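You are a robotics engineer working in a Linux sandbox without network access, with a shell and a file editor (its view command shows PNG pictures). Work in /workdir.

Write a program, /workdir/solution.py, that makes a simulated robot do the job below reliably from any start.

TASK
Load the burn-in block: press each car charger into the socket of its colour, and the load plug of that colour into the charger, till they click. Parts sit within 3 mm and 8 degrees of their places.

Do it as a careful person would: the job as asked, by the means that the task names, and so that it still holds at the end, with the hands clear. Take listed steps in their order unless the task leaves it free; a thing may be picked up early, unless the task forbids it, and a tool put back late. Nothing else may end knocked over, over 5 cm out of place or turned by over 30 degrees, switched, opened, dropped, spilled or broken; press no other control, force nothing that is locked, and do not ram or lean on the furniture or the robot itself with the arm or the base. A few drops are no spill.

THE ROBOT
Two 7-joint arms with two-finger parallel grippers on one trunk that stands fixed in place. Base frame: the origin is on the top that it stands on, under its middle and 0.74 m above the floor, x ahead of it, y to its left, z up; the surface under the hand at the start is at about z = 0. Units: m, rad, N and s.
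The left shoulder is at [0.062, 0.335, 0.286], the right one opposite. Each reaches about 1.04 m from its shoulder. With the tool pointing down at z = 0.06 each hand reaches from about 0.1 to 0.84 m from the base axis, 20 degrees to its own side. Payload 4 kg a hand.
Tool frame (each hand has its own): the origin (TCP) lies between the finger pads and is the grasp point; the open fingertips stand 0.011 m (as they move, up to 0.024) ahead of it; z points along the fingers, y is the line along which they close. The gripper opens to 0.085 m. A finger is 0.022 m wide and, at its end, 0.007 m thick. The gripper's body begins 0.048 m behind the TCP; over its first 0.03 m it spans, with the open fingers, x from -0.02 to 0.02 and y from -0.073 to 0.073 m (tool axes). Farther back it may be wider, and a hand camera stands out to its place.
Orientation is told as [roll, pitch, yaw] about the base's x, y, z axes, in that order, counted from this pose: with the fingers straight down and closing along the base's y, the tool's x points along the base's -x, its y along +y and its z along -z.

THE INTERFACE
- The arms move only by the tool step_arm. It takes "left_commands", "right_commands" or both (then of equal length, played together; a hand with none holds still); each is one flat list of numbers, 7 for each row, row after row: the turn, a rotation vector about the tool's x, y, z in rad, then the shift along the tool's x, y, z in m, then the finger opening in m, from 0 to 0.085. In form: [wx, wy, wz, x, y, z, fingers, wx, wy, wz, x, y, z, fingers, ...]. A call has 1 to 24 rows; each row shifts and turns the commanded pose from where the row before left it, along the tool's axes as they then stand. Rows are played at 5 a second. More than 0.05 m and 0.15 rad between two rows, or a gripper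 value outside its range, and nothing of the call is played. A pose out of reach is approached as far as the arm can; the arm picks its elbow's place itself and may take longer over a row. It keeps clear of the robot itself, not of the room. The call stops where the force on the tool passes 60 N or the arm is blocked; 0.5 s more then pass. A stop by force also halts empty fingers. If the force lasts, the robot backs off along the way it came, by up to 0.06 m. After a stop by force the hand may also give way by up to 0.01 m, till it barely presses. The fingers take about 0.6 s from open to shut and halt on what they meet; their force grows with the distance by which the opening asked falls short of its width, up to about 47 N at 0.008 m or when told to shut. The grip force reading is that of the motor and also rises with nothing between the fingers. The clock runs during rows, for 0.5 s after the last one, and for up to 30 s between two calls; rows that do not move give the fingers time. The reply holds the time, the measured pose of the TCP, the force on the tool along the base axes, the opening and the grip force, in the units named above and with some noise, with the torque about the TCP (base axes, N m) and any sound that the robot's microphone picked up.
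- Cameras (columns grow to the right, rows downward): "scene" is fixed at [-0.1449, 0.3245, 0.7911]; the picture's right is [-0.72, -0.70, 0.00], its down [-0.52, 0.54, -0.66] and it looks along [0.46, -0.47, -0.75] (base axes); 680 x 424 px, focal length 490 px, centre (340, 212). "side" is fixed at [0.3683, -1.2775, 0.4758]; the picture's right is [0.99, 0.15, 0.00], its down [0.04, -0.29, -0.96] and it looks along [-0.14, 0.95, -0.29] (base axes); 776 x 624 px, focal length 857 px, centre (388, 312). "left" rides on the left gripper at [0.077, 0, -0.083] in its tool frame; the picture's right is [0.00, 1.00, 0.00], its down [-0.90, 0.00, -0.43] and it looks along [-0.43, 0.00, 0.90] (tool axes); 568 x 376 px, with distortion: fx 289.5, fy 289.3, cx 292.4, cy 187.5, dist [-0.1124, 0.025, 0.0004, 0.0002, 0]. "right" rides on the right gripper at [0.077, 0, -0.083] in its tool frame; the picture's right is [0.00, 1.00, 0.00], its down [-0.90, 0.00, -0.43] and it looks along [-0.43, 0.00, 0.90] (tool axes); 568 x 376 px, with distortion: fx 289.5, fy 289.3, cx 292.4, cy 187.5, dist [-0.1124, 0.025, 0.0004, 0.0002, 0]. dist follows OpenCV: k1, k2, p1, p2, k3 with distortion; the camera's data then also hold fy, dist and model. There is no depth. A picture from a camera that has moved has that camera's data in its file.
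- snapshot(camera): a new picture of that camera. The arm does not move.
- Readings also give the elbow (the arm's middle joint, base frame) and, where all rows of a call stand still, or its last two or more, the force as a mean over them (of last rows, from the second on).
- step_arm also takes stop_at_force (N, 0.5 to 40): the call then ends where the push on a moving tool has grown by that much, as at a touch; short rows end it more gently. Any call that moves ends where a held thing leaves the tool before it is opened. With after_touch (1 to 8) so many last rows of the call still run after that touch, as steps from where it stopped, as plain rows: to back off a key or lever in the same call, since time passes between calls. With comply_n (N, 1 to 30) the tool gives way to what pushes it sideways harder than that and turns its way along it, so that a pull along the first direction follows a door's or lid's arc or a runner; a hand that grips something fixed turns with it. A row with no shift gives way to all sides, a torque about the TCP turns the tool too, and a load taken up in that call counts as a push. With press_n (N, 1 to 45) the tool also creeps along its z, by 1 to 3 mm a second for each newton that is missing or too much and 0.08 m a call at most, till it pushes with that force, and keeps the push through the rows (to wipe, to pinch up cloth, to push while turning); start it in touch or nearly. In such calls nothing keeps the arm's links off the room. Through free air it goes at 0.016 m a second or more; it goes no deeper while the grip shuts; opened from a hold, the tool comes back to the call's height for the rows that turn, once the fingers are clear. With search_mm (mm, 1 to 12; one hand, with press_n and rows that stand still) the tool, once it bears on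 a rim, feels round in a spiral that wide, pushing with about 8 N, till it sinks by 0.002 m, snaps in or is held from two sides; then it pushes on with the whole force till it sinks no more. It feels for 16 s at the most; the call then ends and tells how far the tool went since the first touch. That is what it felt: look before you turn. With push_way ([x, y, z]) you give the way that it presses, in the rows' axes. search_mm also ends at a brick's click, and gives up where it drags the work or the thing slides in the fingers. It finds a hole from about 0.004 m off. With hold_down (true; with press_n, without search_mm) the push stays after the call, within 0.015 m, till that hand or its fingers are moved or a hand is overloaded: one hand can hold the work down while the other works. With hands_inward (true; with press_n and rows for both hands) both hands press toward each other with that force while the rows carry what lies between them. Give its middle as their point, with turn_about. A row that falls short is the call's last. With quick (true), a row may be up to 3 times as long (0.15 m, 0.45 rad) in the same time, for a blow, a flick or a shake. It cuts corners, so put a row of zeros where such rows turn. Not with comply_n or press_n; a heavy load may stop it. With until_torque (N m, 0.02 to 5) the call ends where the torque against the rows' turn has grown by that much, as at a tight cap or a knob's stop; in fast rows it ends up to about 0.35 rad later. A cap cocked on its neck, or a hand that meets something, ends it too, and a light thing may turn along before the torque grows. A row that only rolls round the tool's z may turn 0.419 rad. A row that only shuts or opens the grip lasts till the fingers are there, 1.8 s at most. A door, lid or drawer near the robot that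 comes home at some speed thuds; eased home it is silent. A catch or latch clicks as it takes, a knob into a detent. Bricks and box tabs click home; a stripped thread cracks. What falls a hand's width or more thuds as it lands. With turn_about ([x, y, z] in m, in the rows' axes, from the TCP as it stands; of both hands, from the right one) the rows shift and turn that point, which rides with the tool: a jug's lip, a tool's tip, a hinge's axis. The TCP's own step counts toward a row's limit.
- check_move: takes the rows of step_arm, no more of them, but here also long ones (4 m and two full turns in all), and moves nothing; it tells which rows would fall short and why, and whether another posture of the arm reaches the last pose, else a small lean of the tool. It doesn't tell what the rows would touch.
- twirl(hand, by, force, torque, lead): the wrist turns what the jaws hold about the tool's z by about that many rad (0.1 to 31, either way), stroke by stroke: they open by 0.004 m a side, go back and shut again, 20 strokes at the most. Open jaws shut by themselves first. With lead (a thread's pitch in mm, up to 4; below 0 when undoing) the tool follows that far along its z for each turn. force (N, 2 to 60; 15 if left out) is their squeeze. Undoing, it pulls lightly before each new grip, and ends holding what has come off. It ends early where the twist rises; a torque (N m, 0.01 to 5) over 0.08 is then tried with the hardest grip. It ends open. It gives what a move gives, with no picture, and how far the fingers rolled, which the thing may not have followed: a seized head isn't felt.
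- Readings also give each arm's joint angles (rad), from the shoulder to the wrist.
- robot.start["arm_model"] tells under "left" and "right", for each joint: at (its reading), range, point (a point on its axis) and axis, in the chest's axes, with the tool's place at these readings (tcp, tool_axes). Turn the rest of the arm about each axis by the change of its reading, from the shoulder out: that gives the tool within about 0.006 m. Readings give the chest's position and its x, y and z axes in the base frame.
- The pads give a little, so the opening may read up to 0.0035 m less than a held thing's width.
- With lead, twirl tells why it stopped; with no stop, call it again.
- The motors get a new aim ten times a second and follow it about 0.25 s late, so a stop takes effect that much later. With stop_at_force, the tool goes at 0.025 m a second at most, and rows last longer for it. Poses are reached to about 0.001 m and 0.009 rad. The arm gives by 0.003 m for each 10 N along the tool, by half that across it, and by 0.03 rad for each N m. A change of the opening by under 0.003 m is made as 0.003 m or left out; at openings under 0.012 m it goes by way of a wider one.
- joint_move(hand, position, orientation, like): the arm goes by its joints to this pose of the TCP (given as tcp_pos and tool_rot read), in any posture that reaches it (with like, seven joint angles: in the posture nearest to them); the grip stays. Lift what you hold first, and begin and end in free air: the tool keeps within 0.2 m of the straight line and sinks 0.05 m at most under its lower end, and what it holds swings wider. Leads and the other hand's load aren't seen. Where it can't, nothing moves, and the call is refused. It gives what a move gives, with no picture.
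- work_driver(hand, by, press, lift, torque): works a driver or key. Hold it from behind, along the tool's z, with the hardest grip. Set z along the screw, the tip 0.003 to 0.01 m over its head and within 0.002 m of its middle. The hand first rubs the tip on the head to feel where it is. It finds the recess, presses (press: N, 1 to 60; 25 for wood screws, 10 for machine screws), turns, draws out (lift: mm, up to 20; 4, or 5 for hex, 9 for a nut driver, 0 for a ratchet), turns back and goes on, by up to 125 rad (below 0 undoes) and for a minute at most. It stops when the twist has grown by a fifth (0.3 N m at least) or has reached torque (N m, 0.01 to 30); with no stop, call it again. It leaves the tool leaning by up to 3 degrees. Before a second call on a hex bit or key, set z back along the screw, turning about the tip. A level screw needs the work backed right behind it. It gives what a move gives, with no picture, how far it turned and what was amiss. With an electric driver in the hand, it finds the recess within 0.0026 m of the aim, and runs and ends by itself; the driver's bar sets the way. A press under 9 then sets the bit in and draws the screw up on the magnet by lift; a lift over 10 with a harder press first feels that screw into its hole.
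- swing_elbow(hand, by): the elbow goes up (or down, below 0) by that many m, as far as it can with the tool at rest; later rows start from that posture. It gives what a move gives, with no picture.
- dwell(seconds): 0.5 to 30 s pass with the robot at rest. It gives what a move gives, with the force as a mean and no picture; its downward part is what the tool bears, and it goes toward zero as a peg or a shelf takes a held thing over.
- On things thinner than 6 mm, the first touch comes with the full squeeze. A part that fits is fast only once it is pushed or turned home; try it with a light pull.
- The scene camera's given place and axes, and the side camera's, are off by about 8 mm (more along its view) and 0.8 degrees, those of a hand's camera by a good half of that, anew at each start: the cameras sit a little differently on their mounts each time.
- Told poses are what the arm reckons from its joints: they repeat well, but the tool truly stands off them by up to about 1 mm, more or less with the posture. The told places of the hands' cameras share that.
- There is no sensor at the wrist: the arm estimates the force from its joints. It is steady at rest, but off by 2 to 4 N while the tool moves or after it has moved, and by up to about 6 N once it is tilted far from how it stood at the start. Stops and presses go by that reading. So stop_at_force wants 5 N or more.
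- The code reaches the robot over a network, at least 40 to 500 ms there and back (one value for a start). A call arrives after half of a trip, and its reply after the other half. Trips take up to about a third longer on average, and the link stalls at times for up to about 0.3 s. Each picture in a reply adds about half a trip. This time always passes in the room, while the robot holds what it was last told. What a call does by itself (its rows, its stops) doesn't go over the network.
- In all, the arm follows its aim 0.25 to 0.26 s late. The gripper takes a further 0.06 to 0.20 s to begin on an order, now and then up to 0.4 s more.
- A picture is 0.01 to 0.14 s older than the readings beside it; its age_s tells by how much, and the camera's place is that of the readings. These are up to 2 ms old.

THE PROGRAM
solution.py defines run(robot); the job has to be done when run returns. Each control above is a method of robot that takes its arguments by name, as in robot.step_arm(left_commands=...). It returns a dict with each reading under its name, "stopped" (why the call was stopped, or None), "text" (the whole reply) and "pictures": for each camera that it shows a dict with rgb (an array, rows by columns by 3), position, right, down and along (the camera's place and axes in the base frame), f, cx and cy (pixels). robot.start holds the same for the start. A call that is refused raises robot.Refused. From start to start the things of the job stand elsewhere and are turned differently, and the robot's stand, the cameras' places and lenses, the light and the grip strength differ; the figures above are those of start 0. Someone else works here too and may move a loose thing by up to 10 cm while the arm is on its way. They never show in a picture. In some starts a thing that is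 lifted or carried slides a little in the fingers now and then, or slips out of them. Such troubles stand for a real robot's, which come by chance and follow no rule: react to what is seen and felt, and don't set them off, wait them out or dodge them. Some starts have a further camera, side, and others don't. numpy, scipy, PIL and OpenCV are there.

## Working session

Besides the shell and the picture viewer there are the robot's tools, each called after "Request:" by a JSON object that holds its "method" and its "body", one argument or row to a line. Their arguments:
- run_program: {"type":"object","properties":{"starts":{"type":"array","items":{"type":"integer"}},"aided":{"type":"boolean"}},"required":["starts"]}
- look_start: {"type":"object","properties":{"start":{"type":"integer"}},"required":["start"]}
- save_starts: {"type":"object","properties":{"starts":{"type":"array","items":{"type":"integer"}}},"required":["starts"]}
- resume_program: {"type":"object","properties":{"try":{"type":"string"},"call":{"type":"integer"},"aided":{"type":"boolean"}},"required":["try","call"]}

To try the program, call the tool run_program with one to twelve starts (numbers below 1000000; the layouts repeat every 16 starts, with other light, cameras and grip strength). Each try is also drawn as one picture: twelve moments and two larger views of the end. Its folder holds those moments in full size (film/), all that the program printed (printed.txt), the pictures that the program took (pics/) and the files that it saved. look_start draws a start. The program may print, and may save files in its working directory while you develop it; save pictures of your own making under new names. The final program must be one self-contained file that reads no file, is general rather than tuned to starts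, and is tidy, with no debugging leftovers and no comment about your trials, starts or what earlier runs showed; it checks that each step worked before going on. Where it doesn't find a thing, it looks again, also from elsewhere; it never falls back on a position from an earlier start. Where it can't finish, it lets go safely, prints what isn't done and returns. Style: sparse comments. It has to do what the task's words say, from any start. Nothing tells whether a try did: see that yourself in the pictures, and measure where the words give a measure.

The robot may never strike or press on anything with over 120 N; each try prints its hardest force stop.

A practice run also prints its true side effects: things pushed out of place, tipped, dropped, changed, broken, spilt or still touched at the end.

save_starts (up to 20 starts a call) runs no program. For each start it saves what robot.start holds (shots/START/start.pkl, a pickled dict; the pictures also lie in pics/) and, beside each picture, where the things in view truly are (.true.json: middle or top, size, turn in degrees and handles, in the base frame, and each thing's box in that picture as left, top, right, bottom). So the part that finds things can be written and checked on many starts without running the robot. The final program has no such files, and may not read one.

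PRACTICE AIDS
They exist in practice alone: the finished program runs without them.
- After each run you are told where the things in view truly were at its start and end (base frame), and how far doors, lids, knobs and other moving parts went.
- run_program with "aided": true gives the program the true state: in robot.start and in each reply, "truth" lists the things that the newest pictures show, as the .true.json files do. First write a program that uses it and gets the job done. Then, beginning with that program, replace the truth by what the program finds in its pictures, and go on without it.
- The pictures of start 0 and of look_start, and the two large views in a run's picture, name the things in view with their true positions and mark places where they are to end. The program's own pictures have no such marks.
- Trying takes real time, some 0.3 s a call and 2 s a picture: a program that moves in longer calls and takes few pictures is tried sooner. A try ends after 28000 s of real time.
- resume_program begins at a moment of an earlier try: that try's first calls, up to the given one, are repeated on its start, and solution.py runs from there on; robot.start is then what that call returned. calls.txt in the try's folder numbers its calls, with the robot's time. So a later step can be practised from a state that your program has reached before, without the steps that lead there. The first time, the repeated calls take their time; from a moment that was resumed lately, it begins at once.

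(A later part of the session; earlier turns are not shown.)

```bash
cd /workdir && wc -l src/*.py dev/*.py && cat src/10_motion.py
```

```text
  437 src/10_motion.py
  441 src/20_vision.py
  134 src/25_grips.py
  576 src/30_task.py
   67 dev/collect.py
   19 dev/inhand.py
   60 dev/lib.py
   48 dev/plan.py
   25 dev/replay.py
   16 dev/show.py
   62 dev/trace.py
    2 dev/v1.py
   17 dev/v2.py
   22 dev/v3.py
    8 dev/v4.py
   18 dev/v5.py
   30 dev/v6.py
   30 dev/v7.py
    6 dev/v8.py
   12 dev/v9.py
 2030 total
"""Loads the burn-in block: each charger into its socket, then each load plug into its charger."""
import contextlib
import functools
import itertools
from dataclasses import dataclass, field

import cv2
import numpy as np
from scipy.optimize import least_squares
from scipy.spatial.transform import Rotation

UP = np.array([0.0, 0.0, 1.0])
TOOL_DOWN = np.diag([-1.0, 1.0, -1.0])
CAMERA_AT = np.array([0.077, 0.0, -0.083])
CAMERA_AXES = np.array([[0.0, -0.9028, -0.43], [1.0, 0.0, 0.0], [0.0, -0.43, 0.9028]])
WIDE_OPEN = 0.085
COLOURS = ("red", "white", "blue", "yellow")

# The fixture, in the block's frame: origin on the bench under its middle, y along the sockets.
MAT_Z, BLOCK_Z, RING_Z, SOCKET_Z = 0.012, 0.060, 0.0622, 0.063
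SOCKET_RADIUS, SOCKET_PITCH = 0.019, 0.060
RINGS = [(x, y) for x in (-0.015, 0.065) for y in (0.19, 0.26)]
HOLDERS = [(x, -y) for x, y in RINGS]


class Setback(Exception):
    """A step did not work; the caller may look again and retry."""


# ---------------------------------------------------------------- geometry

def unit(v):
    v = np.asarray(v, float)
    return v / np.linalg.norm(v, axis=-1, keepdims=True)


def turn(axis, angle):
    return Rotation.from_rotvec(np.asarray(axis, float) * angle).as_matrix()


def frame(z, y=None):
    """Axes with the given z, and y as near to the given one as can be."""
    z = unit(z)
    y = np.eye(3)[np.argmin(np.abs(z))] if y is None else np.asarray(y, float)
    y = unit(y - z * (z @ y))
    return np.column_stack([np.cross(y, z), y, z])


def angle_about(axis, a, b):
    return np.arctan2(axis @ np.cross(a, b), a @ b - (a @ axis) * (b @ axis))


def wrap(angle, period=2 * np.pi):
    return (angle + period / 2) % period - period / 2


@dataclass
class Pose:
    p: np.ndarray
    R: np.ndarray = field(default_factory=lambda: np.eye(3))

    def __matmul__(self, other):
        return Pose(self.p + self.R @ other.p, self.R @ other.R)

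    def __call__(self, points):
        return np.asarray(points) @ self.R.T + self.p

    def inv(self):
        return Pose(-self.R.T @ self.p, self.R.T)

    def shifted(self, by):
        return Pose(self.p + by, self.R)

    def nudged(self, six):
        return self @ Pose(np.asarray(six[:3], float), turn(six[3:6], 1.0))


@dataclass
class Solid:
    """A box whose edges along z are rounded; with full rounding, a cylinder."""
    pose: Pose
    half: tuple
    rounding: float = 0.0


def box(pose, low, high, rounding=0.0):
    low, high = np.array(low, float), np.array(high, float)
    return Solid(pose @ Pose((low + high) / 2), (high - low) / 2, rounding)


def rod(a, b, radius):
    a, b = np.array(a, float), np.array(b, float)
    return Solid(Pose((a + b) / 2, frame(b - a)), (radius, radius, np.linalg.norm(b - a) / 2), radius)


class Obstacles:
    def __init__(self, solids):
        self.R = np.array([s.pose.R for s in solids])
        self.origin = np.array([s.pose.p @ s.pose.R for s in solids])
        self.rounding = np.array([s.rounding for s in solids])
        self.core = np.array([s.half for s in solids]) - np.outer(self.rounding, [1, 1, 0])

    def distances(self, points, which=slice(None)):
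        d = np.abs(points @ self.R[which] - self.origin[which, None]) - self.core[which, None]
        x, y, z = d[..., 0], d[..., 1], d[..., 2]
        side = np.hypot(np.maximum(x, 0), np.maximum(y, 0)) + np.minimum(np.maximum(x, y), 0)
        side -= self.rounding[which, None]
        return np.hypot(np.maximum(side, 0), np.maximum(z, 0)) + np.minimum(np.maximum(side, z), 0)

    def gap(self, points, radii=0.0, most=0.05):
        """The least distance from a set of spheres (or from each of several sets) to any solid."""
        flat = points.reshape(-1, 3)
        middle = flat.mean(0)
        reach = np.linalg.norm(flat - middle, axis=1).max() + np.max(radii)
        near = self.distances(middle[None])[:, 0] < reach + most
        return (self.distances(flat, near).reshape(-1, *points.shape[:-1]) - radii).min((0, -1), initial=most)


def fixture_solids(block):
    solids = [box(block, (-0.35, -0.39, -0.05), (0.49, 1.35, 0.0)),
              box(block, (-0.085, -0.31, -0.01), (0.235, 0.31, MAT_Z)),
              box(block, (-0.0475, -0.14, 0.0), (0.0475, 0.14, 0.016), 0.006),
              box(block, (-0.0375, -0.125, 0.0), (0.0375, 0.125, BLOCK_Z)),
              box(block, (-0.019, -0.109, 0.0), (0.019, 0.109, SOCKET_Z), 0.019),
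              box(block, (0.03, -0.115, 0.025), (0.046, -0.095, 0.047))]
    solids += [rod(block((x, y, 0.0)), block((x, y, 0.038)), 0.019) for x, y in RINGS]
    solids += [box(block, (x - 0.012, y - 0.016, 0.0), (x + 0.012, y + 0.016, 0.026), 0.004) for x, y in HOLDERS]
    return solids


def room_solids(block):
    """The wall, its shelf, the leaflets and the rack of boxes round the fixture."""
    slope = block @ Pose(np.array([0.245, 0.0, 0.0]), turn((0, 1, 0), 0.56))
    return [box(block, (0.48, -1.5, -0.8), (0.8, 1.5, 1.5)),
            box(block, (0.11, -0.29, 0.725), (0.6, 0.6, 1.0)),
            box(block, (0.36, -0.24, 0.55), (0.6, 0.5, 0.8)),
            box(slope, (0.0, -0.25, -0.01), (0.2, 0.25, 0.325)),
            box(slope, (0.0, 0.4, -0.01), (0.2, 1.1, 0.325)),
            box(block, (-0.07, 0.371, 0.0), (0.17, 0.56, 0.035)),
            box(block, (-0.053, 0.38, 0.0), (0.153, 0.55, 0.133))]


def unseen_solids():
    """Where the arms don't go before the bench has been seen."""
    base = Pose(np.zeros(3))
    return [box(base, (-1, -1.5, -1), (1, 1.5, 0.15)), box(base, (0.34, -1.5, 0.725), (1, 1.5, 1)),
            box(base, (0.6, -1.5, 0), (1, 1.5, 1))]


def stand_solids():
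    """The camera mast between the arms."""
    return [rod((0, 0, 0), (0, 0, 0.1), 0.052),
            box(Pose(np.zeros(3)), (-0.11, -0.032, 0.09), (0.08, 0.032, 0.128)),
            rod((-0.005, 0, 0.12), (-0.17, 0, 0.77), 0.03),
            rod((-0.14, -0.08, 0.86), (-0.14, 0.08, 0.86), 0.09)]


# ---------------------------------------------------------------- the hand's shape

def lattice(xs, ys, zs):
    return np.array(list(itertools.product(xs, ys, zs)), float)


def fingertip(opening):
    """How far the fingertips stand ahead of the TCP."""
    return np.sqrt(0.0572 ** 2 - (opening / 2 - 0.005) ** 2) - 0.033


@functools.lru_cache(64)
def finger_points(opening):
    tip, half = fingertip(opening), opening / 2
    points = []
    for back, thick, wide in ((0, 7, 11), (4, 7.5, 11), (9, 8, 11), (15, 10, 11), (22, 12, 11), (29, 15, 12),
                              (34, 20, 20), (38, 27, 20), (46, 33, 20)):
        ys = half + np.linspace(0, thick, 2 + int(thick > 14)) / 1000
        points.append(lattice(np.linspace(-wide, wide, 5) / 1000, ys, [tip - back / 1000]))
    knuckle = lattice(np.linspace(-0.02, 0.02, 5), [0.065 + 0.1 * opening], [-0.062])
    points += [knuckle + (points[-1][2::3] - knuckle) * share for share in (-0.3, 0.0, 0.33, 0.66)]
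    points = np.vstack(points)
    return np.vstack([points, points * [1, -1, 1]])


def body_spheres():
    """The gripper's body with its side box and cameras, and the wrist, as x, y, z, radius."""
    groups = [(lattice([0], [-0.022, 0, 0.022], [-0.066, -0.085]), 0.022),
              (lattice([-0.044], [-0.01, 0.01], [-0.091, -0.109]), 0.014),
              (lattice([0.081], [0], [-0.096]), 0.023),
              (lattice([0.052], [0], [-0.113]), 0.012),
              (lattice([0.066], [-0.033, -0.011, 0.011, 0.033], [-0.149]), 0.02),
              (lattice([0], [0], np.arange(-0.125, -0.3, -0.028)), 0.046)]
    return np.vstack([np.column_stack([c, np.full(len(c), r)]) for c, r in groups])


BODY = body_spheres()


# ---------------------------------------------------------------- kinematics

class Chain:
    UPPER_ARM, FOREARM, HAND = 0.421, 0.3143, 0.3095

    def __init__(self, start, name):
        model = start["arm_model"][name]
        chest = Pose(np.array(start["chest position"]), np.array(start["chest axes"]).T)
        self.zero = np.array(model["at"])
        self.low, self.high = np.array(model["range"]).T
        self.points = chest(model["point"])
        self.axes = unit(np.array(model["axis"]) @ chest.R.T)
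        self.tool = chest @ Pose(np.array(model["tcp"]), frame(model["tool_axes"][2], model["tool_axes"][1]))
        self.cross = np.array([np.cross(np.eye(3), a) for a in self.axes])
        self.cross2 = self.cross @ self.cross
        self.shoulder = np.append(self.points[0, :2], self.points[1, 2])

    def forward(self, q):
        """The tool's pose, and a point on each joint's axis and that axis."""
        d = (q - self.zero)[:, None, None]
        turns = np.eye(3) + np.sin(d) * self.cross + (1 - np.cos(d)) * self.cross2
        R, p = np.eye(3), np.zeros(3)
        points, axes = np.empty((7, 3)), np.empty((7, 3))
        for i in range(7):
            points[i], axes[i] = R @ self.points[i] + p, R @ self.axes[i]
            R = R @ turns[i]
            p = points[i] - R @ self.points[i]
        return Pose(p, R) @ self.tool, points, axes

    def slack(self, q):
        return np.minimum(q - self.low, self.high - q)

    def inverse(self, pose, swivel):
        """The elbow-up posture with the third joint at `swivel`, or None."""
        wrist = pose.p - self.HAND * pose.R[:, 2]
        d = wrist - self.shoulder
        a, b = self.UPPER_ARM, self.FOREARM
        cosine = (d @ d - a * a - b * b) / (2 * a * b)
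        if not np.cos(self.high[3]) < cosine < 0.97:
            return None
        bend = np.arccos(cosine)
        lean = np.arctan2(np.hypot(d[0], d[1]), d[2]) - np.arctan2(b * np.sin(bend), a + b * cosine)
        q = np.array([np.arctan2(d[1], d[0]) * np.sign(self.axes[0, 2]), lean, swivel, bend, 0.0, 1.0, 0.0])
        moving = [0, 1, 3]
        for _ in range(12):
            _, points, axes = self.forward(q)
            miss = wrist - points[5]
            if miss @ miss < 1e-8:
                break
            step = np.linalg.lstsq(np.cross(axes[moving], points[5] - points[moving]).T, miss, rcond=None)[0]
            q[moving] += step * min(1.0, 0.5 / np.abs(step).max())
        else:
            return None
        q[4] += angle_about(axes[4], axes[5], np.cross(points[5] - points[4], pose.R[:, 2]))
        for joint, column in ((5, 2), (6, 0)):
            tool, _, axes = self.forward(q)
            q[joint] += angle_about(axes[joint], tool.R[:, column], pose.R[:, column])
        q = wrap(q)
        return q if self.slack(q).min() > 0 else None


# ---------------------------------------------------------------- an arm

class Arm:
    SLACK = np.array([0.3, 0.2, 0.3, 0.03, 0.3, 0.08, 0.22])

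    def __init__(self, robot, name):
        self.robot, self.name = robot, name
        self.chain = Chain(robot.start, name)
        self.opening = WIDE_OPEN
        self.load = np.empty((0, 3))
        self.mount = Pose(np.zeros(3))
        self.obstacles = self.parked = None
        self.sounds = []
        self.read(robot.start)
        self.aim = self.pose

    def read(self, reply):
        def value(key):
            return np.array(reply[f"{self.name}_{key}"], float)

        self.pose = Pose(value("tcp_pos"), Rotation.from_euler("xyz", value("tool_rot")).as_matrix() @ TOOL_DOWN)
        self.q, self.force, self.width = value("joint angles"), value("force"), float(value("grip_width"))
        self.stopped = reply["stopped"]
        if reply.get("heard"):
            self.sounds.append(str(reply["heard"]))

    def solids(self, q):
        tool, points, _ = self.chain.forward(q)
        hand = box(tool, (-0.055, -0.075, -0.17), (0.1, 0.075, 0.025))
        return [rod(points[1], points[3], 0.06), rod(points[3], points[5], 0.055), rod(points[5], tool.p, 0.05), hand]

    def pedestal(self):
        return rod(self.chain.shoulder * [1, 1, 0], self.chain.shoulder + 0.05 * UP, 0.05)

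    # -- planning

    def hand_gap(self, pose, opening=None, loaded=True):
        fingers = finger_points(max(self.opening, self.width) if opening is None else opening)
        points = np.vstack([fingers, self.load]) if loaded else fingers
        return min(self.obstacles.gap(pose(points)), self.body_gap(pose))

    def body_gap(self, pose):
        return self.obstacles.gap(pose(BODY[:, :3]), BODY[:, 3])

    def link_gap(self, q):
        tool, points, _ = self.chain.forward(q)
        upper = np.linspace(points[1], points[3], 9)
        links = np.vstack([upper[3:], np.linspace(points[3], points[5], 7)])
        folded = np.linalg.norm(tool(BODY[:, :3])[:, None] - upper, axis=2).min(1) - BODY[:, 3] - 0.05
        return min(self.obstacles.gap(links, 0.055), folded.min())

    def gap(self, q):
        return min(self.link_gap(q), self.hand_gap(self.chain.forward(q)[0]))

    def posture(self, *poses, near=None):
        """The best posture for the first pose that also serves the others, as (cost, joints), or None."""
        near = self.q if near is None else near
        found = []
        for swivel in (0.0, 0.45, -0.45, 0.9, -0.9):
            qs = list(itertools.takewhile(self.suits, (self.chain.inverse(p, swivel) for p in poses)))
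            if len(qs) == len(poses) and np.ptp(qs, axis=0).max() < 1.7:
                found.append((np.abs(qs[0] - near).max() + 2 * abs(swivel), qs[0]))
            if found and found[-1][0] < 2 * abs(swivel) + 1.0:
                break
        return min(found, key=lambda item: item[0], default=None)

    def suits(self, q):
        return (q is not None and (self.chain.slack(q) > self.SLACK).all() and q[5] > 0.25
                and abs(q[0]) < 1.8 and self.link_gap(q) > 0.015)

    def clear_way(self, a, b, margin):
        count = int(np.abs(b - a) @ [25, 25, 15, 20, 10, 12, 5]) + 3
        shares = np.random.default_rng(0).permutation(np.linspace(0, 1, count))
        return all(self.gap(a + (b - a) * s) > margin for s in shares)

    def raised(self, q, height):
        pose = self.chain.forward(q)[0]
        for outward in (0.0, 0.05, 0.1):
            shift = height * UP + outward * unit((pose.p - self.chain.shoulder) * [1, 1, 0])
            above = self.chain.inverse(pose.shifted(shift), q[2])
            if above is not None and np.abs(above - q).max() < 1.2:
                return above
        return q

    def route(self, start, goal, margin):
        """Postures that lead clear of everything from start to goal: by way of a lift, else by a random search."""
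        def clear(a, b):
            return self.gap(b) > margin and self.clear_way(a, b, margin)

        def grow(tree, q):
            for path in sorted(tree, key=lambda path: np.abs(path[-1] - q).max())[:3]:
                if clear(path[-1], q):
                    tree.append(path + [q])
                    return tree[-1]
            return None

        if clear(start, goal):
            return [start, goal]
        trees = [[start]], [[goal]]
        for height in (0.05, 0.1, 0.17):
            for tree in trees:
                grow(tree, self.raised(tree[0][0], height))
            for out, back in sorted(itertools.product(*trees), key=lambda pair: len(pair[0] + pair[1]))[1:]:
                if clear(out[-1], back[-1]):
                    return out + back[::-1]
        rng = np.random.default_rng(1)
        for spread in np.linspace(0.15, 0.6, 400):
            a, b = (tree[rng.integers(len(tree))][-1] for tree in trees)
            q = np.clip(a + (b - a) * rng.uniform(0, 1, 7) + rng.normal(0, spread, 7),
                        self.chain.low + 0.1, self.chain.high - 0.1)
            if self.chain.forward(q)[0].p[2] < 0.33 and q[5] > 0.2 and self.gap(q) > margin:
                out, back = (grow(tree, q) for tree in trees)
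                if out and back:
                    return out + back[-2::-1]
        return None

    # -- moving

    def swing(self, a, b, pose=None, splits=4):
        """Moves the joints from a to b, in pieces that keep the tool near a straight line."""
        line = np.array([self.chain.forward(q)[0].p for q in np.linspace(a, b, 9)])
        bulge = np.linalg.norm(line - np.linspace(line[0], line[-1], 9), axis=1).max()
        if bulge < 0.1 and line[:, 2].min() > min(line[0, 2], line[-1, 2]) - 0.02:
            target = pose or self.chain.forward(b)[0]
            angles = Rotation.from_matrix(target.R @ TOOL_DOWN).as_euler("xyz")
            with contextlib.suppress(self.robot.Refused):
                self.read(self.robot.joint_move(hand=self.name, position=target.p.tolist(),
                                                orientation=angles.tolist(), like=b.tolist()))
                self.aim = self.pose if self.stopped else target
                if self.stopped:
                    raise Setback(self.stopped)
                return
        if not splits:
            raise Setback("a move was refused")
        self.swing(a, (a + b) / 2, None, splits - 1)
        self.swing((a + b) / 2, b, pose, splits - 1)

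    def travel(self, pose, goal):
        """Goes through free air to `pose` in the posture `goal`."""
        room = 0.8 * min(self.gap(self.q), self.gap(goal))
        route = self.route(self.q, goal, min(0.02, room - 0.002)) or self.route(self.q, goal, min(0.006, room - 0.004))
        if not route:
            raise Setback("there is no clear way for the arm")
        for a, b in zip(route, route[1:]):
            self.swing(a, b, pose if b is goal else None)

    def go(self, pose, *later):
        choice = self.posture(pose, *later)
        if choice is None:
            raise Setback("out of reach")
        self.travel(pose, choice[1])

    def slide(self, pose, step=0.02, rows=1, **options):
        """Moves the tool in a straight line; tells whether it got there without a stop."""
        spin = Rotation.from_matrix(self.aim.R.T @ pose.R).as_rotvec()
        shift = pose.p - self.aim.p
        rows = int(np.clip(np.ceil(max(np.linalg.norm(shift) / step, np.linalg.norm(spin) / 0.1)), rows, 24))
        commands = []
        for i in range(rows):
            R = self.aim.R @ turn(spin, i / rows)
            commands += [*spin / rows, *R.T @ shift / rows, self.opening]
        self.read(self.robot.step_arm(**{f"{self.name}_commands": [float(c) for c in commands]}, **options))
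        self.aim = self.pose if self.stopped else pose
        return not self.stopped

    def settle(self, pose):
        """Takes out what the joints' friction has left of the way to `pose`."""
        for _ in range(2):
            short = pose.p - self.pose.p
            if np.linalg.norm(short) > 0.005:
                raise Setback("the hand fell short")
            if np.linalg.norm(short) > 0.0007:
                self.slide(self.aim.shifted(0.8 * short), rows=2)

    def fingers(self, opening):
        self.opening = float(np.clip(opening, 0.0, WIDE_OPEN))
        self.slide(self.aim, rows=3)

    def camera_pose(self, tool):
        return tool @ Pose(CAMERA_AT, CAMERA_AXES) @ self.mount
```

```bash
cd /workdir && cat src/20_vision.py
```

```text
# ---------------------------------------------------------------- pictures

class Picture:
    """A hand camera's picture, freed of distortion."""
    MARGIN = 24

    def __init__(self, data, arm):
        self.arm, self.tool = arm, arm.pose
        self.told = Pose(np.array(data["position"], float), frame(data["along"], data["down"]))
        self.focal = np.array([data["f"], data.get("fy", data["f"])], float)
        self.centre = np.array([data["cx"], data["cy"]], float) + self.MARGIN
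        height, width = data["rgb"].shape[:2]
        self.size = np.array([width, height]) + 2 * self.MARGIN
        lens, pinhole = ([[self.focal[0], 0, c[0]], [0, self.focal[1], c[1]], [0, 0, 1]]
                         for c in (self.centre - self.MARGIN, self.centre))
        u, v = cv2.initUndistortRectifyMap(np.array(lens), np.array(data.get("dist", [0.0] * 5), float), None,
                                           np.array(pinhole), tuple(self.size.tolist()), cv2.CV_32FC1)
        rgb = cv2.GaussianBlur(np.asarray(data["rgb"], np.float32), (0, 0), 0.6)
        self.rgb = cv2.remap(rgb, u, v, cv2.INTER_CUBIC, borderMode=cv2.BORDER_REPLICATE).clip(1, 255)
        self.blind = (u < 1) | (v < 1) | (u > width - 2) | (v > height - 2)
        self.maps = {}
        for finger in np.split(finger_points(arm.width), 2):
            self.blind |= self.shadow(self.tool(finger), 6)

    @property
    def pose(self):
        return self.told @ self.arm.mount

    def pixels(self, points):
        local = self.pose.inv()(points)
        return local[..., :2] / np.maximum(local[..., 2:], 1e-3) * self.focal + self.centre

    def rays(self, pixels):
        flat = (np.asarray(pixels, float) - self.centre) / self.focal
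        return unit(np.concatenate([flat, np.ones_like(flat[..., :1])], -1)) @ self.pose.R.T

    def on_level(self, pixels, z):
        rays, eye = self.rays(pixels), self.pose.p
        return eye + rays * (z - eye[2]) / np.minimum(rays[..., 2:], -0.05)

    def shadow(self, points, grow=0):
        """The pixels that the hull of these points covers."""
        mask = np.zeros(self.size[::-1], np.uint8)
        hull = cv2.convexHull(np.int32(np.round(self.pixels(points).clip(-5000, 5000))))
        cv2.fillConvexPoly(mask, hull, 1)
        return cv2.polylines(mask, [hull], True, 1, 2 * grow + 1) > 0

    def sees(self, pixels):
        u, v = np.moveaxis(np.clip(np.round(pixels), 0, self.size - 1).astype(int), -1, 0)
        return ~self.blind[v, u]

    def likeness(self, colour):
        """How much each pixel looks like that colour, whatever its shading; 1 is a fair threshold."""
        if colour not in self.maps:
            r, g, b = cv2.split(self.rgb)
            top = np.maximum(np.maximum(r, g), b) + 10
            if colour == "red":
                value = (r - g - np.abs(g - b) / 2) / top / 0.25
            elif colour == "yellow":
                value = (np.minimum(r, g) - b - np.maximum(g - r, 0)) / top / 0.3
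            elif colour == "blue":
                value = (b - np.maximum(r, g)) / top / 0.3
            else:
                low = np.minimum(np.minimum(r, g), b)
                bright = np.minimum(top / np.median(top[~self.blind]), 1.0)
                value = (low / top * (0.5 + 0.5 * bright) - 0.4) / 0.35
            self.maps[colour] = value
        return self.maps[colour]

    def disc(self, radius):
        size = int(radius * self.focal[0] / self.pose.p[2] + 0.5) * 2 + 1
        return cv2.getStructuringElement(cv2.MORPH_ELLIPSE, (size, size))

    def patches(self, colour):
        """The likeness with print and highlights filled in."""
        if (colour, "filled") not in self.maps:
            gap = self.disc(0.0015 if colour == "white" else 0.003)
            self.maps[colour, "filled"] = cv2.morphologyEx(self.likeness(colour), cv2.MORPH_CLOSE, gap)
        return self.maps[colour, "filled"]


def sample(image, pixels):
    return cv2.remap(image, np.float32(pixels), None, cv2.INTER_LINEAR, borderMode=cv2.BORDER_REPLICATE)


def fit_circle(points):
    middle = points[:, :2].mean(0)
    flat = points[:, :2] - middle
    fit = np.linalg.lstsq(np.column_stack([2 * flat, np.ones(len(flat))]), (flat ** 2).sum(1), rcond=None)[0]
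    radii = np.linalg.norm(flat - fit[:2], axis=1)
    return middle + fit[:2], radii.mean(), radii.std()


def rings_in(picture):
    """The socket rings in view, as colour and outline."""
    found = {}
    for colour in COLOURS:
        value = picture.rgb.min(2) / 150 if colour == "white" else picture.likeness(colour)
        for level in (1.0, 1.25, 1.5, 0.8):
            outlines, tree = cv2.findContours(np.uint8((value > level) & ~picture.blind), cv2.RETR_CCOMP,
                                              cv2.CHAIN_APPROX_NONE)
            for i, outline in enumerate(outlines):
                if tree[0, i, 2] < 0 or len(outline) < 40:
                    continue
                _, radius, spread = fit_circle(picture.on_level(outline[:, 0], RING_Z))
                if abs(radius - SOCKET_RADIUS) < 0.003 and spread < found.get(colour, (0.0008,))[0]:
                    found[colour] = spread, outline[:, 0]
    return {colour: outline for colour, (_, outline) in found.items()}


def ring_centre(picture, outline, z=RING_Z):
    return fit_circle(picture.on_level(outline, z))[0]


def socket_row(rings):
    """The block's rough pose and each colour's place along it, if these rings make a row of four."""
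    centres = {colour: ring_centre(picture, outline) for picture, colour, outline in rings}
    if len(centres) < len(COLOURS):
        return None
    order = sorted(centres, key=lambda colour: centres[colour][1])
    points = np.array([centres[colour] for colour in order])
    places = SOCKET_PITCH * (np.arange(4) - 1.5)
    way = unit(points[-1] - points[0])
    if np.abs(points - points.mean(0) - np.outer(places, way)).max() > 0.012:
        return None
    return Pose(np.append(points.mean(0), 0.0), frame(UP, np.append(way, 0.0))), dict(zip(order, places))


def calibrate(arm, rings, block, places):
    """Finds the camera's true seat on the hand together with the block's pose."""
    def moved(x):
        return block.nudged([x[6], x[7], x[8], 0, 0, x[9]])

    def errors(x):
        arm.mount = Pose(np.zeros(3)).nudged(x[:6])
        off = [ring_centre(picture, outline, RING_Z + x[8]) - moved(x)((0, places[colour], 0))[:2]
               for picture, colour, outline in rings if colour != "white"]
        return np.concatenate([np.ravel(off) / 0.0005, x[:3] / 0.004, x[3:6] / 0.008, [x[8] / 0.0015]])

    x = least_squares(errors, np.zeros(10), loss="soft_l1", x_scale=0.001).x
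    if np.median(np.abs(errors(x))) > 2:
        raise Setback("the views of the sockets don't agree")
    return moved(x)


def match_slot(picture, top):
    """The slot in a charger's face near `top`, as its pose and how well it shows."""
    steps = np.arange(-56, 57) * 0.00025
    pixels = picture.pixels(top + lattice(steps, steps, [0.0])).reshape(len(steps), len(steps), 2)
    patch = sample(picture.rgb.max(2), pixels)
    x, y = np.meshgrid(steps[20:-20], steps[20:-20], indexing="ij")
    within = np.float32(np.hypot(x, y) < 0.009)

    def match(angle):
        along, across = x * np.cos(angle) + y * np.sin(angle), y * np.cos(angle) - x * np.sin(angle)
        bright = np.clip(np.maximum(np.abs(along) - 0.0062, np.abs(across) - 0.0025) / 0.001 + 0.5, 0, 1)
        scores = np.nan_to_num(cv2.matchTemplate(patch, np.float32(bright), cv2.TM_CCOEFF_NORMED, mask=within))
        i, j = np.unravel_index(scores.argmax(), scores.shape)
        return scores[i, j], angle, np.array([i - 20, j - 20, 0]) * 0.00025

    rough = max(map(match, np.radians(np.arange(0, 180, 10))), key=lambda m: m[0])[1]
    score, angle, shift = max(map(match, rough + np.radians(np.arange(-8, 8.1, 0.5))), key=lambda m: m[0])
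    return Pose(top + shift, turn(UP, angle)), score


def find_slot(picture, foot, heights):
    """The slot of the charger that stands over `foot`, at whatever height its face is."""
    slot, _ = max((match_slot(picture, foot + z * UP) for z in heights), key=lambda match: match[1])
    eye = picture.pose.p
    ray = slot.p - eye
    height = eye[2] + ray[2] * ((foot - eye)[:2] @ ray[:2]) / (ray[:2] @ ray[:2])
    return match_slot(picture, np.append(foot[:2], np.clip(height, slot.p[2] - 0.012, slot.p[2] + 0.012)))


# ---------------------------------------------------------------- the parts

def lathe(*profile):
    angles = np.linspace(0, 2 * np.pi, 24, endpoint=False)
    return np.array([(r * np.cos(a), r * np.sin(a), z) for z, r in profile for a in angles]) / 1000


@dataclass(eq=False)
class Shape:
    """A part's form about its middle: z points from its tip to its back, x along its width."""
    name: str
    pieces: list
    coloured: int
    round: bool
    length: float
    slope: float
    bare: float

    @property
    def points(self):
        return np.vstack(self.pieces)

    def resting(self, at, R, level):
        return Pose(np.array([at[0], at[1], level - (self.points @ R[2]).min()]), R)

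    def lying(self, at, heading, level, roll=0.0):
        """The pose at rest on a level top, with the back toward `heading`."""
        axis = np.array([np.cos(heading), np.sin(heading), self.slope])
        return self.resting(at, frame(axis, UP) @ turn(UP, roll), level)

    def solids(self, pose):
        return [box(pose, piece.min(0), piece.max(0), piece[:, 0].max() if self.round else 0.0)
                for piece in self.pieces]


CHARGER = Shape("charger", [lathe((30, 13), (8, 13)), lathe((8, 10.3), (-20.5, 10.3), (-28, 5.5))],
                coloured=2, round=True, length=0.06, slope=0.087, bare=0.0)
PLUG = Shape("plug", [lattice((-0.01, 0.01), (-0.006, 0.006), (-0.0125, 0.0215)),
                      lattice((-0.006, 0.006), (-0.00225, 0.00225), (-0.0215, -0.0125))],
             coloured=1, round=False, length=0.043, slope=0.0, bare=-0.007)


def outline(picture, shape, pose):
    """Points of the coloured body's silhouette, in its own frame, with their outward ways in the picture."""
    hulls = []
    for piece in shape.pieces:
        pixels = picture.pixels(pose(piece))
        order = cv2.convexHull(np.float32(pixels), returnPoints=False)[:, 0]
        sides = np.roll(pixels[order], -1, axis=0) - pixels[order]
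        hulls.append((piece[order], pixels[order], sides, unit(sides[:, ::-1] * [1, -1] + 1e-9)))
    points, normals = [], []
    for i, (corners, pixels, sides, outward) in enumerate(hulls[:shape.coloured]):
        run = np.append(0, np.cumsum(np.linalg.norm(sides, axis=1)))
        steps = np.linspace(0, run[-1], 56, endpoint=False)
        side = np.searchsorted(run, steps, side="right") - 1
        share = ((steps - run[side]) / np.diff(run)[side])[:, None]
        spots = pixels[side] + share * sides[side]
        free = np.ones(len(steps), bool)
        for _, others, _, ways in hulls[:i] + hulls[i + 1:]:
            free &= (spots @ ways.T - (others * ways).sum(1)).max(1) > 0.3
        points.append((corners[side] + share * (np.roll(corners, -1, axis=0) - corners)[side])[free])
        normals.append(outward[side][free])
    return np.vstack(points), np.vstack(normals)


def edges(picture, shape, colour, pose, reach, scenery):
    """For each visible silhouette point: the point, the plane of sight through the nearest edge, and its strength."""
    points, normals = outline(picture, shape, pose)
    world, eye = pose(points), picture.pose.p
    pixels = picture.pixels(world)
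    seen = picture.sees(pixels) & picture.sees(pixels + 3 * normals) & scenery.in_sight(world, eye)
    share = seen.mean()
    if seen.sum() < 8:
        return points[:0], points[:0], np.empty(0), 0.0
    points, normals, pixels = points[seen], normals[seen], pixels[seen]
    width = max(2.0, reach * picture.focal[0] / np.linalg.norm(pose.p - eye))
    offsets = np.arange(-np.ceil(width) - 2.5, np.ceil(width) + 2.6, 0.5)
    profile = sample(picture.patches(colour), pixels[:, None] + offsets[:, None] * normals[:, None]).clip(0.0, 2.0)
    fall = (profile[:, :-8] + profile[:, 2:-6] - profile[:, 6:-2] - profile[:, 8:]) / 2
    fall *= np.clip(profile[:, :-8] * 4 - 2.4, 0, 1)
    offsets = offsets[4:-4]
    best = 1 + np.argmax((fall * np.exp(-0.5 * (offsets / width) ** 2))[:, 1:-1], axis=1)
    before, peak, after = (fall[np.arange(len(best)), best + k] for k in (-1, 0, 1))
    fine = np.clip((after - before) / np.maximum(2 * peak - before - after, 1e-6) / 4, -0.5, 0.5)
    found = pixels + (offsets[best] + fine)[:, None] * normals
    planes = unit(np.cross(picture.rays(found), picture.rays(found + normals[:, ::-1] * [1, -1])))
    return points, planes, np.clip(peak / (0.12 if colour == "white" else 0.25) - 0.5, 0, 1), share


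def fit_pose(pictures, shape, colour, pose, freedom, scenery, reaches=(0.008, 0.005, 0.003, 0.002)):
    """Draws the silhouette onto the edges; `freedom` is how far shifts and turns may stray. Gives pose and merit."""
    stiffness = np.append(freedom, 0.0001) ** -2
    strayed = np.zeros(7)
    for reach in reaches:
        found = [edges(picture, shape, colour, pose, reach, scenery) for picture in pictures]
        points, planes, strength = (np.concatenate([f[k] for f in found]) for k in range(3))
        if len(points) < 12:
            return pose, 0.0
        eyes = np.concatenate([np.tile(p.pose.p, (len(f[0]), 1)) for p, f in zip(pictures, found)])

        def misses():
            return ((pose(points) - eyes) * planes).sum(1) + strayed[6]

        for _ in range(4):
            weight = strength / (1 + (misses() / (0.3 * reach)) ** 2) / 0.001 ** 2
            J = np.column_stack([planes, np.cross(points @ pose.R.T, planes), np.ones(len(points))])
            step = -np.linalg.solve(J.T @ (J * weight[:, None]) + np.diag(stiffness),
                                    J.T @ (weight * misses()) + strayed * stiffness)
            strayed += step
            pose = Pose(pose.p + step[:3], turn(step[3:6], 1.0) @ pose.R)
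    agreement = np.mean(strength * np.exp(-0.5 * (misses() / 0.001) ** 2))
    return pose, agreement * min(1.0, max(f[3] for f in found) / 0.8)


FLAT = np.array([0.02, 0.02, 0.00001, 0.0002, 0.0002, 1.0])
LOOSE = np.array([0.02, 0.02, 0.001, 0.04, 0.04, 1.0])
STANDING = np.array([0.0005, 0.0005, 0.01, 0.01, 0.01, 0.03])
FREE = np.array([0.02, 0.02, 0.01, 0.4, 0.4, 1.0])


def blobs(picture, colour):
    """Patches of that colour that are about a part's size, as middle and end pixels."""
    for level in (1.0, 1.2, 1.4, 0.8) if colour == "white" else (1.0, 1.4, 0.8):
        mask = np.uint8((picture.patches(colour) > level) & ~picture.blind)
        mask = cv2.morphologyEx(mask, cv2.MORPH_OPEN, picture.disc(0.0055))
        for patch in cv2.findContours(mask, cv2.RETR_EXTERNAL, cv2.CHAIN_APPROX_SIMPLE)[0]:
            flat = np.float32(picture.on_level(patch[:, 0], 0.02)[:, :2])
            moments = cv2.moments(flat)
            if 0.00025 < moments["m00"] < 0.003:
                middle = np.array([moments["m10"], moments["m01"], 0.02 * moments["m00"]]) / moments["m00"]
                yield middle, np.arctan2(2 * moments["mu11"], moments["mu20"] - moments["mu02"]) / 2


class Scenery:
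    """What stands round the parts: what they can rest on, and what can hide them."""

    def __init__(self, block, others):
        self.block = block
        fixture = fixture_solids(block)
        self.fixture = Obstacles(fixture)
        self.tall = Obstacles(fixture[3:] + others)
        self.tops = Obstacles([fixture[0], fixture[1], fixture[3]])

    def in_sight(self, points, eye):
        steps = np.array([0.006, 0.014, 0.024, 0.036, 0.05, 0.07, 0.09, 0.11, 0.135])
        way = points[:, None] + steps[:, None] * unit(eye - points)[:, None]
        near = self.tall.distances(way[len(way) // 2]).min(1) < 0.08
        if not near.any():
            return np.ones(len(points), bool)
        return self.tall.distances(way.reshape(-1, 3), near).min(0).reshape(len(points), -1).min(1) > -0.0005

    def level(self, at):
        """The height of the bench, mat or block at that spot."""
        heights = self.block.p[2] + np.array([0.0, MAT_Z, BLOCK_Z])
        under = np.diag(self.tops.distances(np.column_stack([np.tile(at[:2], (3, 1)), heights - 0.002]))) < 0
        return heights[under].max() if under.any() else -np.inf

    def on_title(self, at):
        x, y, _ = self.block.inv()(at)
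        return abs(x - 0.215) < 0.012 and abs(y - 0.21) < 0.08


@dataclass(eq=False)
class Sighting:
    shape: Shape
    colour: str
    pose: Pose
    merit: float
    flat: bool = False
    sure: bool = False

    def near(self, other, distance=0.025):
        return self.colour == other.colour and np.linalg.norm(self.pose.p - other.pose.p) < distance


def guesses(picture, middle, heading, scenery):
    """The ways in which a part could rest so as to show at this patch."""
    ray = unit(middle - picture.pose.p)

    def at(z):
        return middle + ray * (z - middle[2]) / ray[2]

    block = scenery.block
    for level in block.p[2] + np.array([BLOCK_Z, MAT_Z, 0.0]):
        if scenery.level(at(level + 0.008)) >= level:
            for shape, way in itertools.product((CHARGER, PLUG), (heading, heading + np.pi)):
                pose = shape.lying(at(level + shape.points[:, 1].max()), way, level)
                yield shape, pose.shifted(-0.004 * pose.R[:, 2])
            break
    for shape, places, z in ((CHARGER, RINGS, 0.042), (PLUG, HOLDERS, 0.0385)):
        for x, y in places:
            if np.linalg.norm(block((x, y, z + 0.01)) - at(z + 0.01)) < 0.015:
                yield shape, block @ Pose(np.array([x, y, z]), turn(UP, np.pi / 2))


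def sightings(picture, colour, scenery):
    """For each patch of that colour, the best reading of it as a charger and as a plug."""
    found, tried = [], []
    for middle, heading in blobs(picture, colour):
        if any(np.linalg.norm(middle - t) < 0.004 for t in tried):
            continue
        tried.append(middle)
        for shape, pose in guesses(picture, middle, heading, scenery):
            pose, merit = fit_pose([picture], shape, colour, pose, LOOSE, scenery)
            if colour == "white" and scenery.on_title(pose.p):
                merit /= 2
            found.append(Sighting(shape, colour, pose, merit))
    return best_apart(found, by_shape=True)


def best_apart(found, by_shape=False):
    kept = []
    for s in sorted(found, key=lambda s: -s.merit):
        if s.merit > 0.35 and not any(s.near(t) and (s.shape is t.shape or not by_shape) for t in kept):
            kept.append(s)
    return kept


def turned_round(pose, shift):
    return pose @ Pose(np.array([0.0, 0.0, shift]), turn((0, 1, 0), np.pi))


def tab_evidence(picture, pose):
    """Above 0 if the plug's stripes, which lie by its tab, are at the end where this pose has the tab."""
    facing = unit(picture.pose.p - pose.p) @ pose.R[:, 1]
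    scores = []
    for way in (pose, turned_round(pose, 0.009)):
        along = np.linspace(-0.011, 0.001, 24, endpoint=False)
        pixels = picture.pixels(way(lattice(np.linspace(-0.0055, 0.0055, 15), [0.006 * np.sign(facing)], along)))
        if not picture.sees(pixels).all():
            return 0.0
        patch = sample(picture.rgb, pixels.reshape(15, 24, 2))
        ripple = np.linalg.norm(np.exp(2j * np.pi * along / 0.003) @ patch.mean(0)) / 24
        lettering = np.linalg.norm(np.diff(patch, 2, axis=0).std((0, 1)))
        scores.append(np.log((ripple + 0.5) / (lettering + 0.5)))
    return (scores[0] - scores[1]) * abs(facing)


def examine(pictures, guess, scenery):
    """The full pose that explains some close pictures best, starting from a guess."""
    shape, colour = guess.shape, guess.colour

    def fit(start, freedom):
        return Sighting(shape, colour, *fit_pose(pictures, shape, colour, start, freedom, scenery))

    starts = [way.nudged([0, 0, 0, pitch, 0, 0])
              for way in (guess.pose, turned_round(guess.pose, 0.008)) for pitch in (0.0, 0.45, -0.45)]
    free = max((fit(start, FREE) for start in starts), key=lambda s: s.merit)
    evidence = sum(tab_evidence(picture, free.pose) for picture in pictures) if shape is PLUG else np.inf
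    if evidence < 0:
        free = fit(turned_round(free.pose, 0.009), FREE)
    free.sure = len(pictures) > 1 and abs(evidence) > 1.2

    level = scenery.level(free.pose((0, 0, 0.004)))
    if abs(free.pose.R[2, 2]) > 0.7 or not np.isfinite(level):
        return free
    flat = fit(shape.lying(free.pose.p, np.arctan2(free.pose.R[1, 2], free.pose.R[0, 2]), level), FLAT)
    flat.flat = True
    points = flat.pose(shape.points)
    if scenery.fixture.gap(points) < -0.0018:
        return free
    borne = all(scenery.level(flat.pose((0, 0, z))) == level for z in shape.length * np.array([-0.35, 0.45]))
    borne &= scenery.fixture.gap(points + 0.002 * UP) > 0.001
    flat.sure = (borne or len(pictures) > 1) and abs(evidence) > 1.2
    return flat if flat.merit > free.merit - (0.22 if borne else 0.07) else free
```

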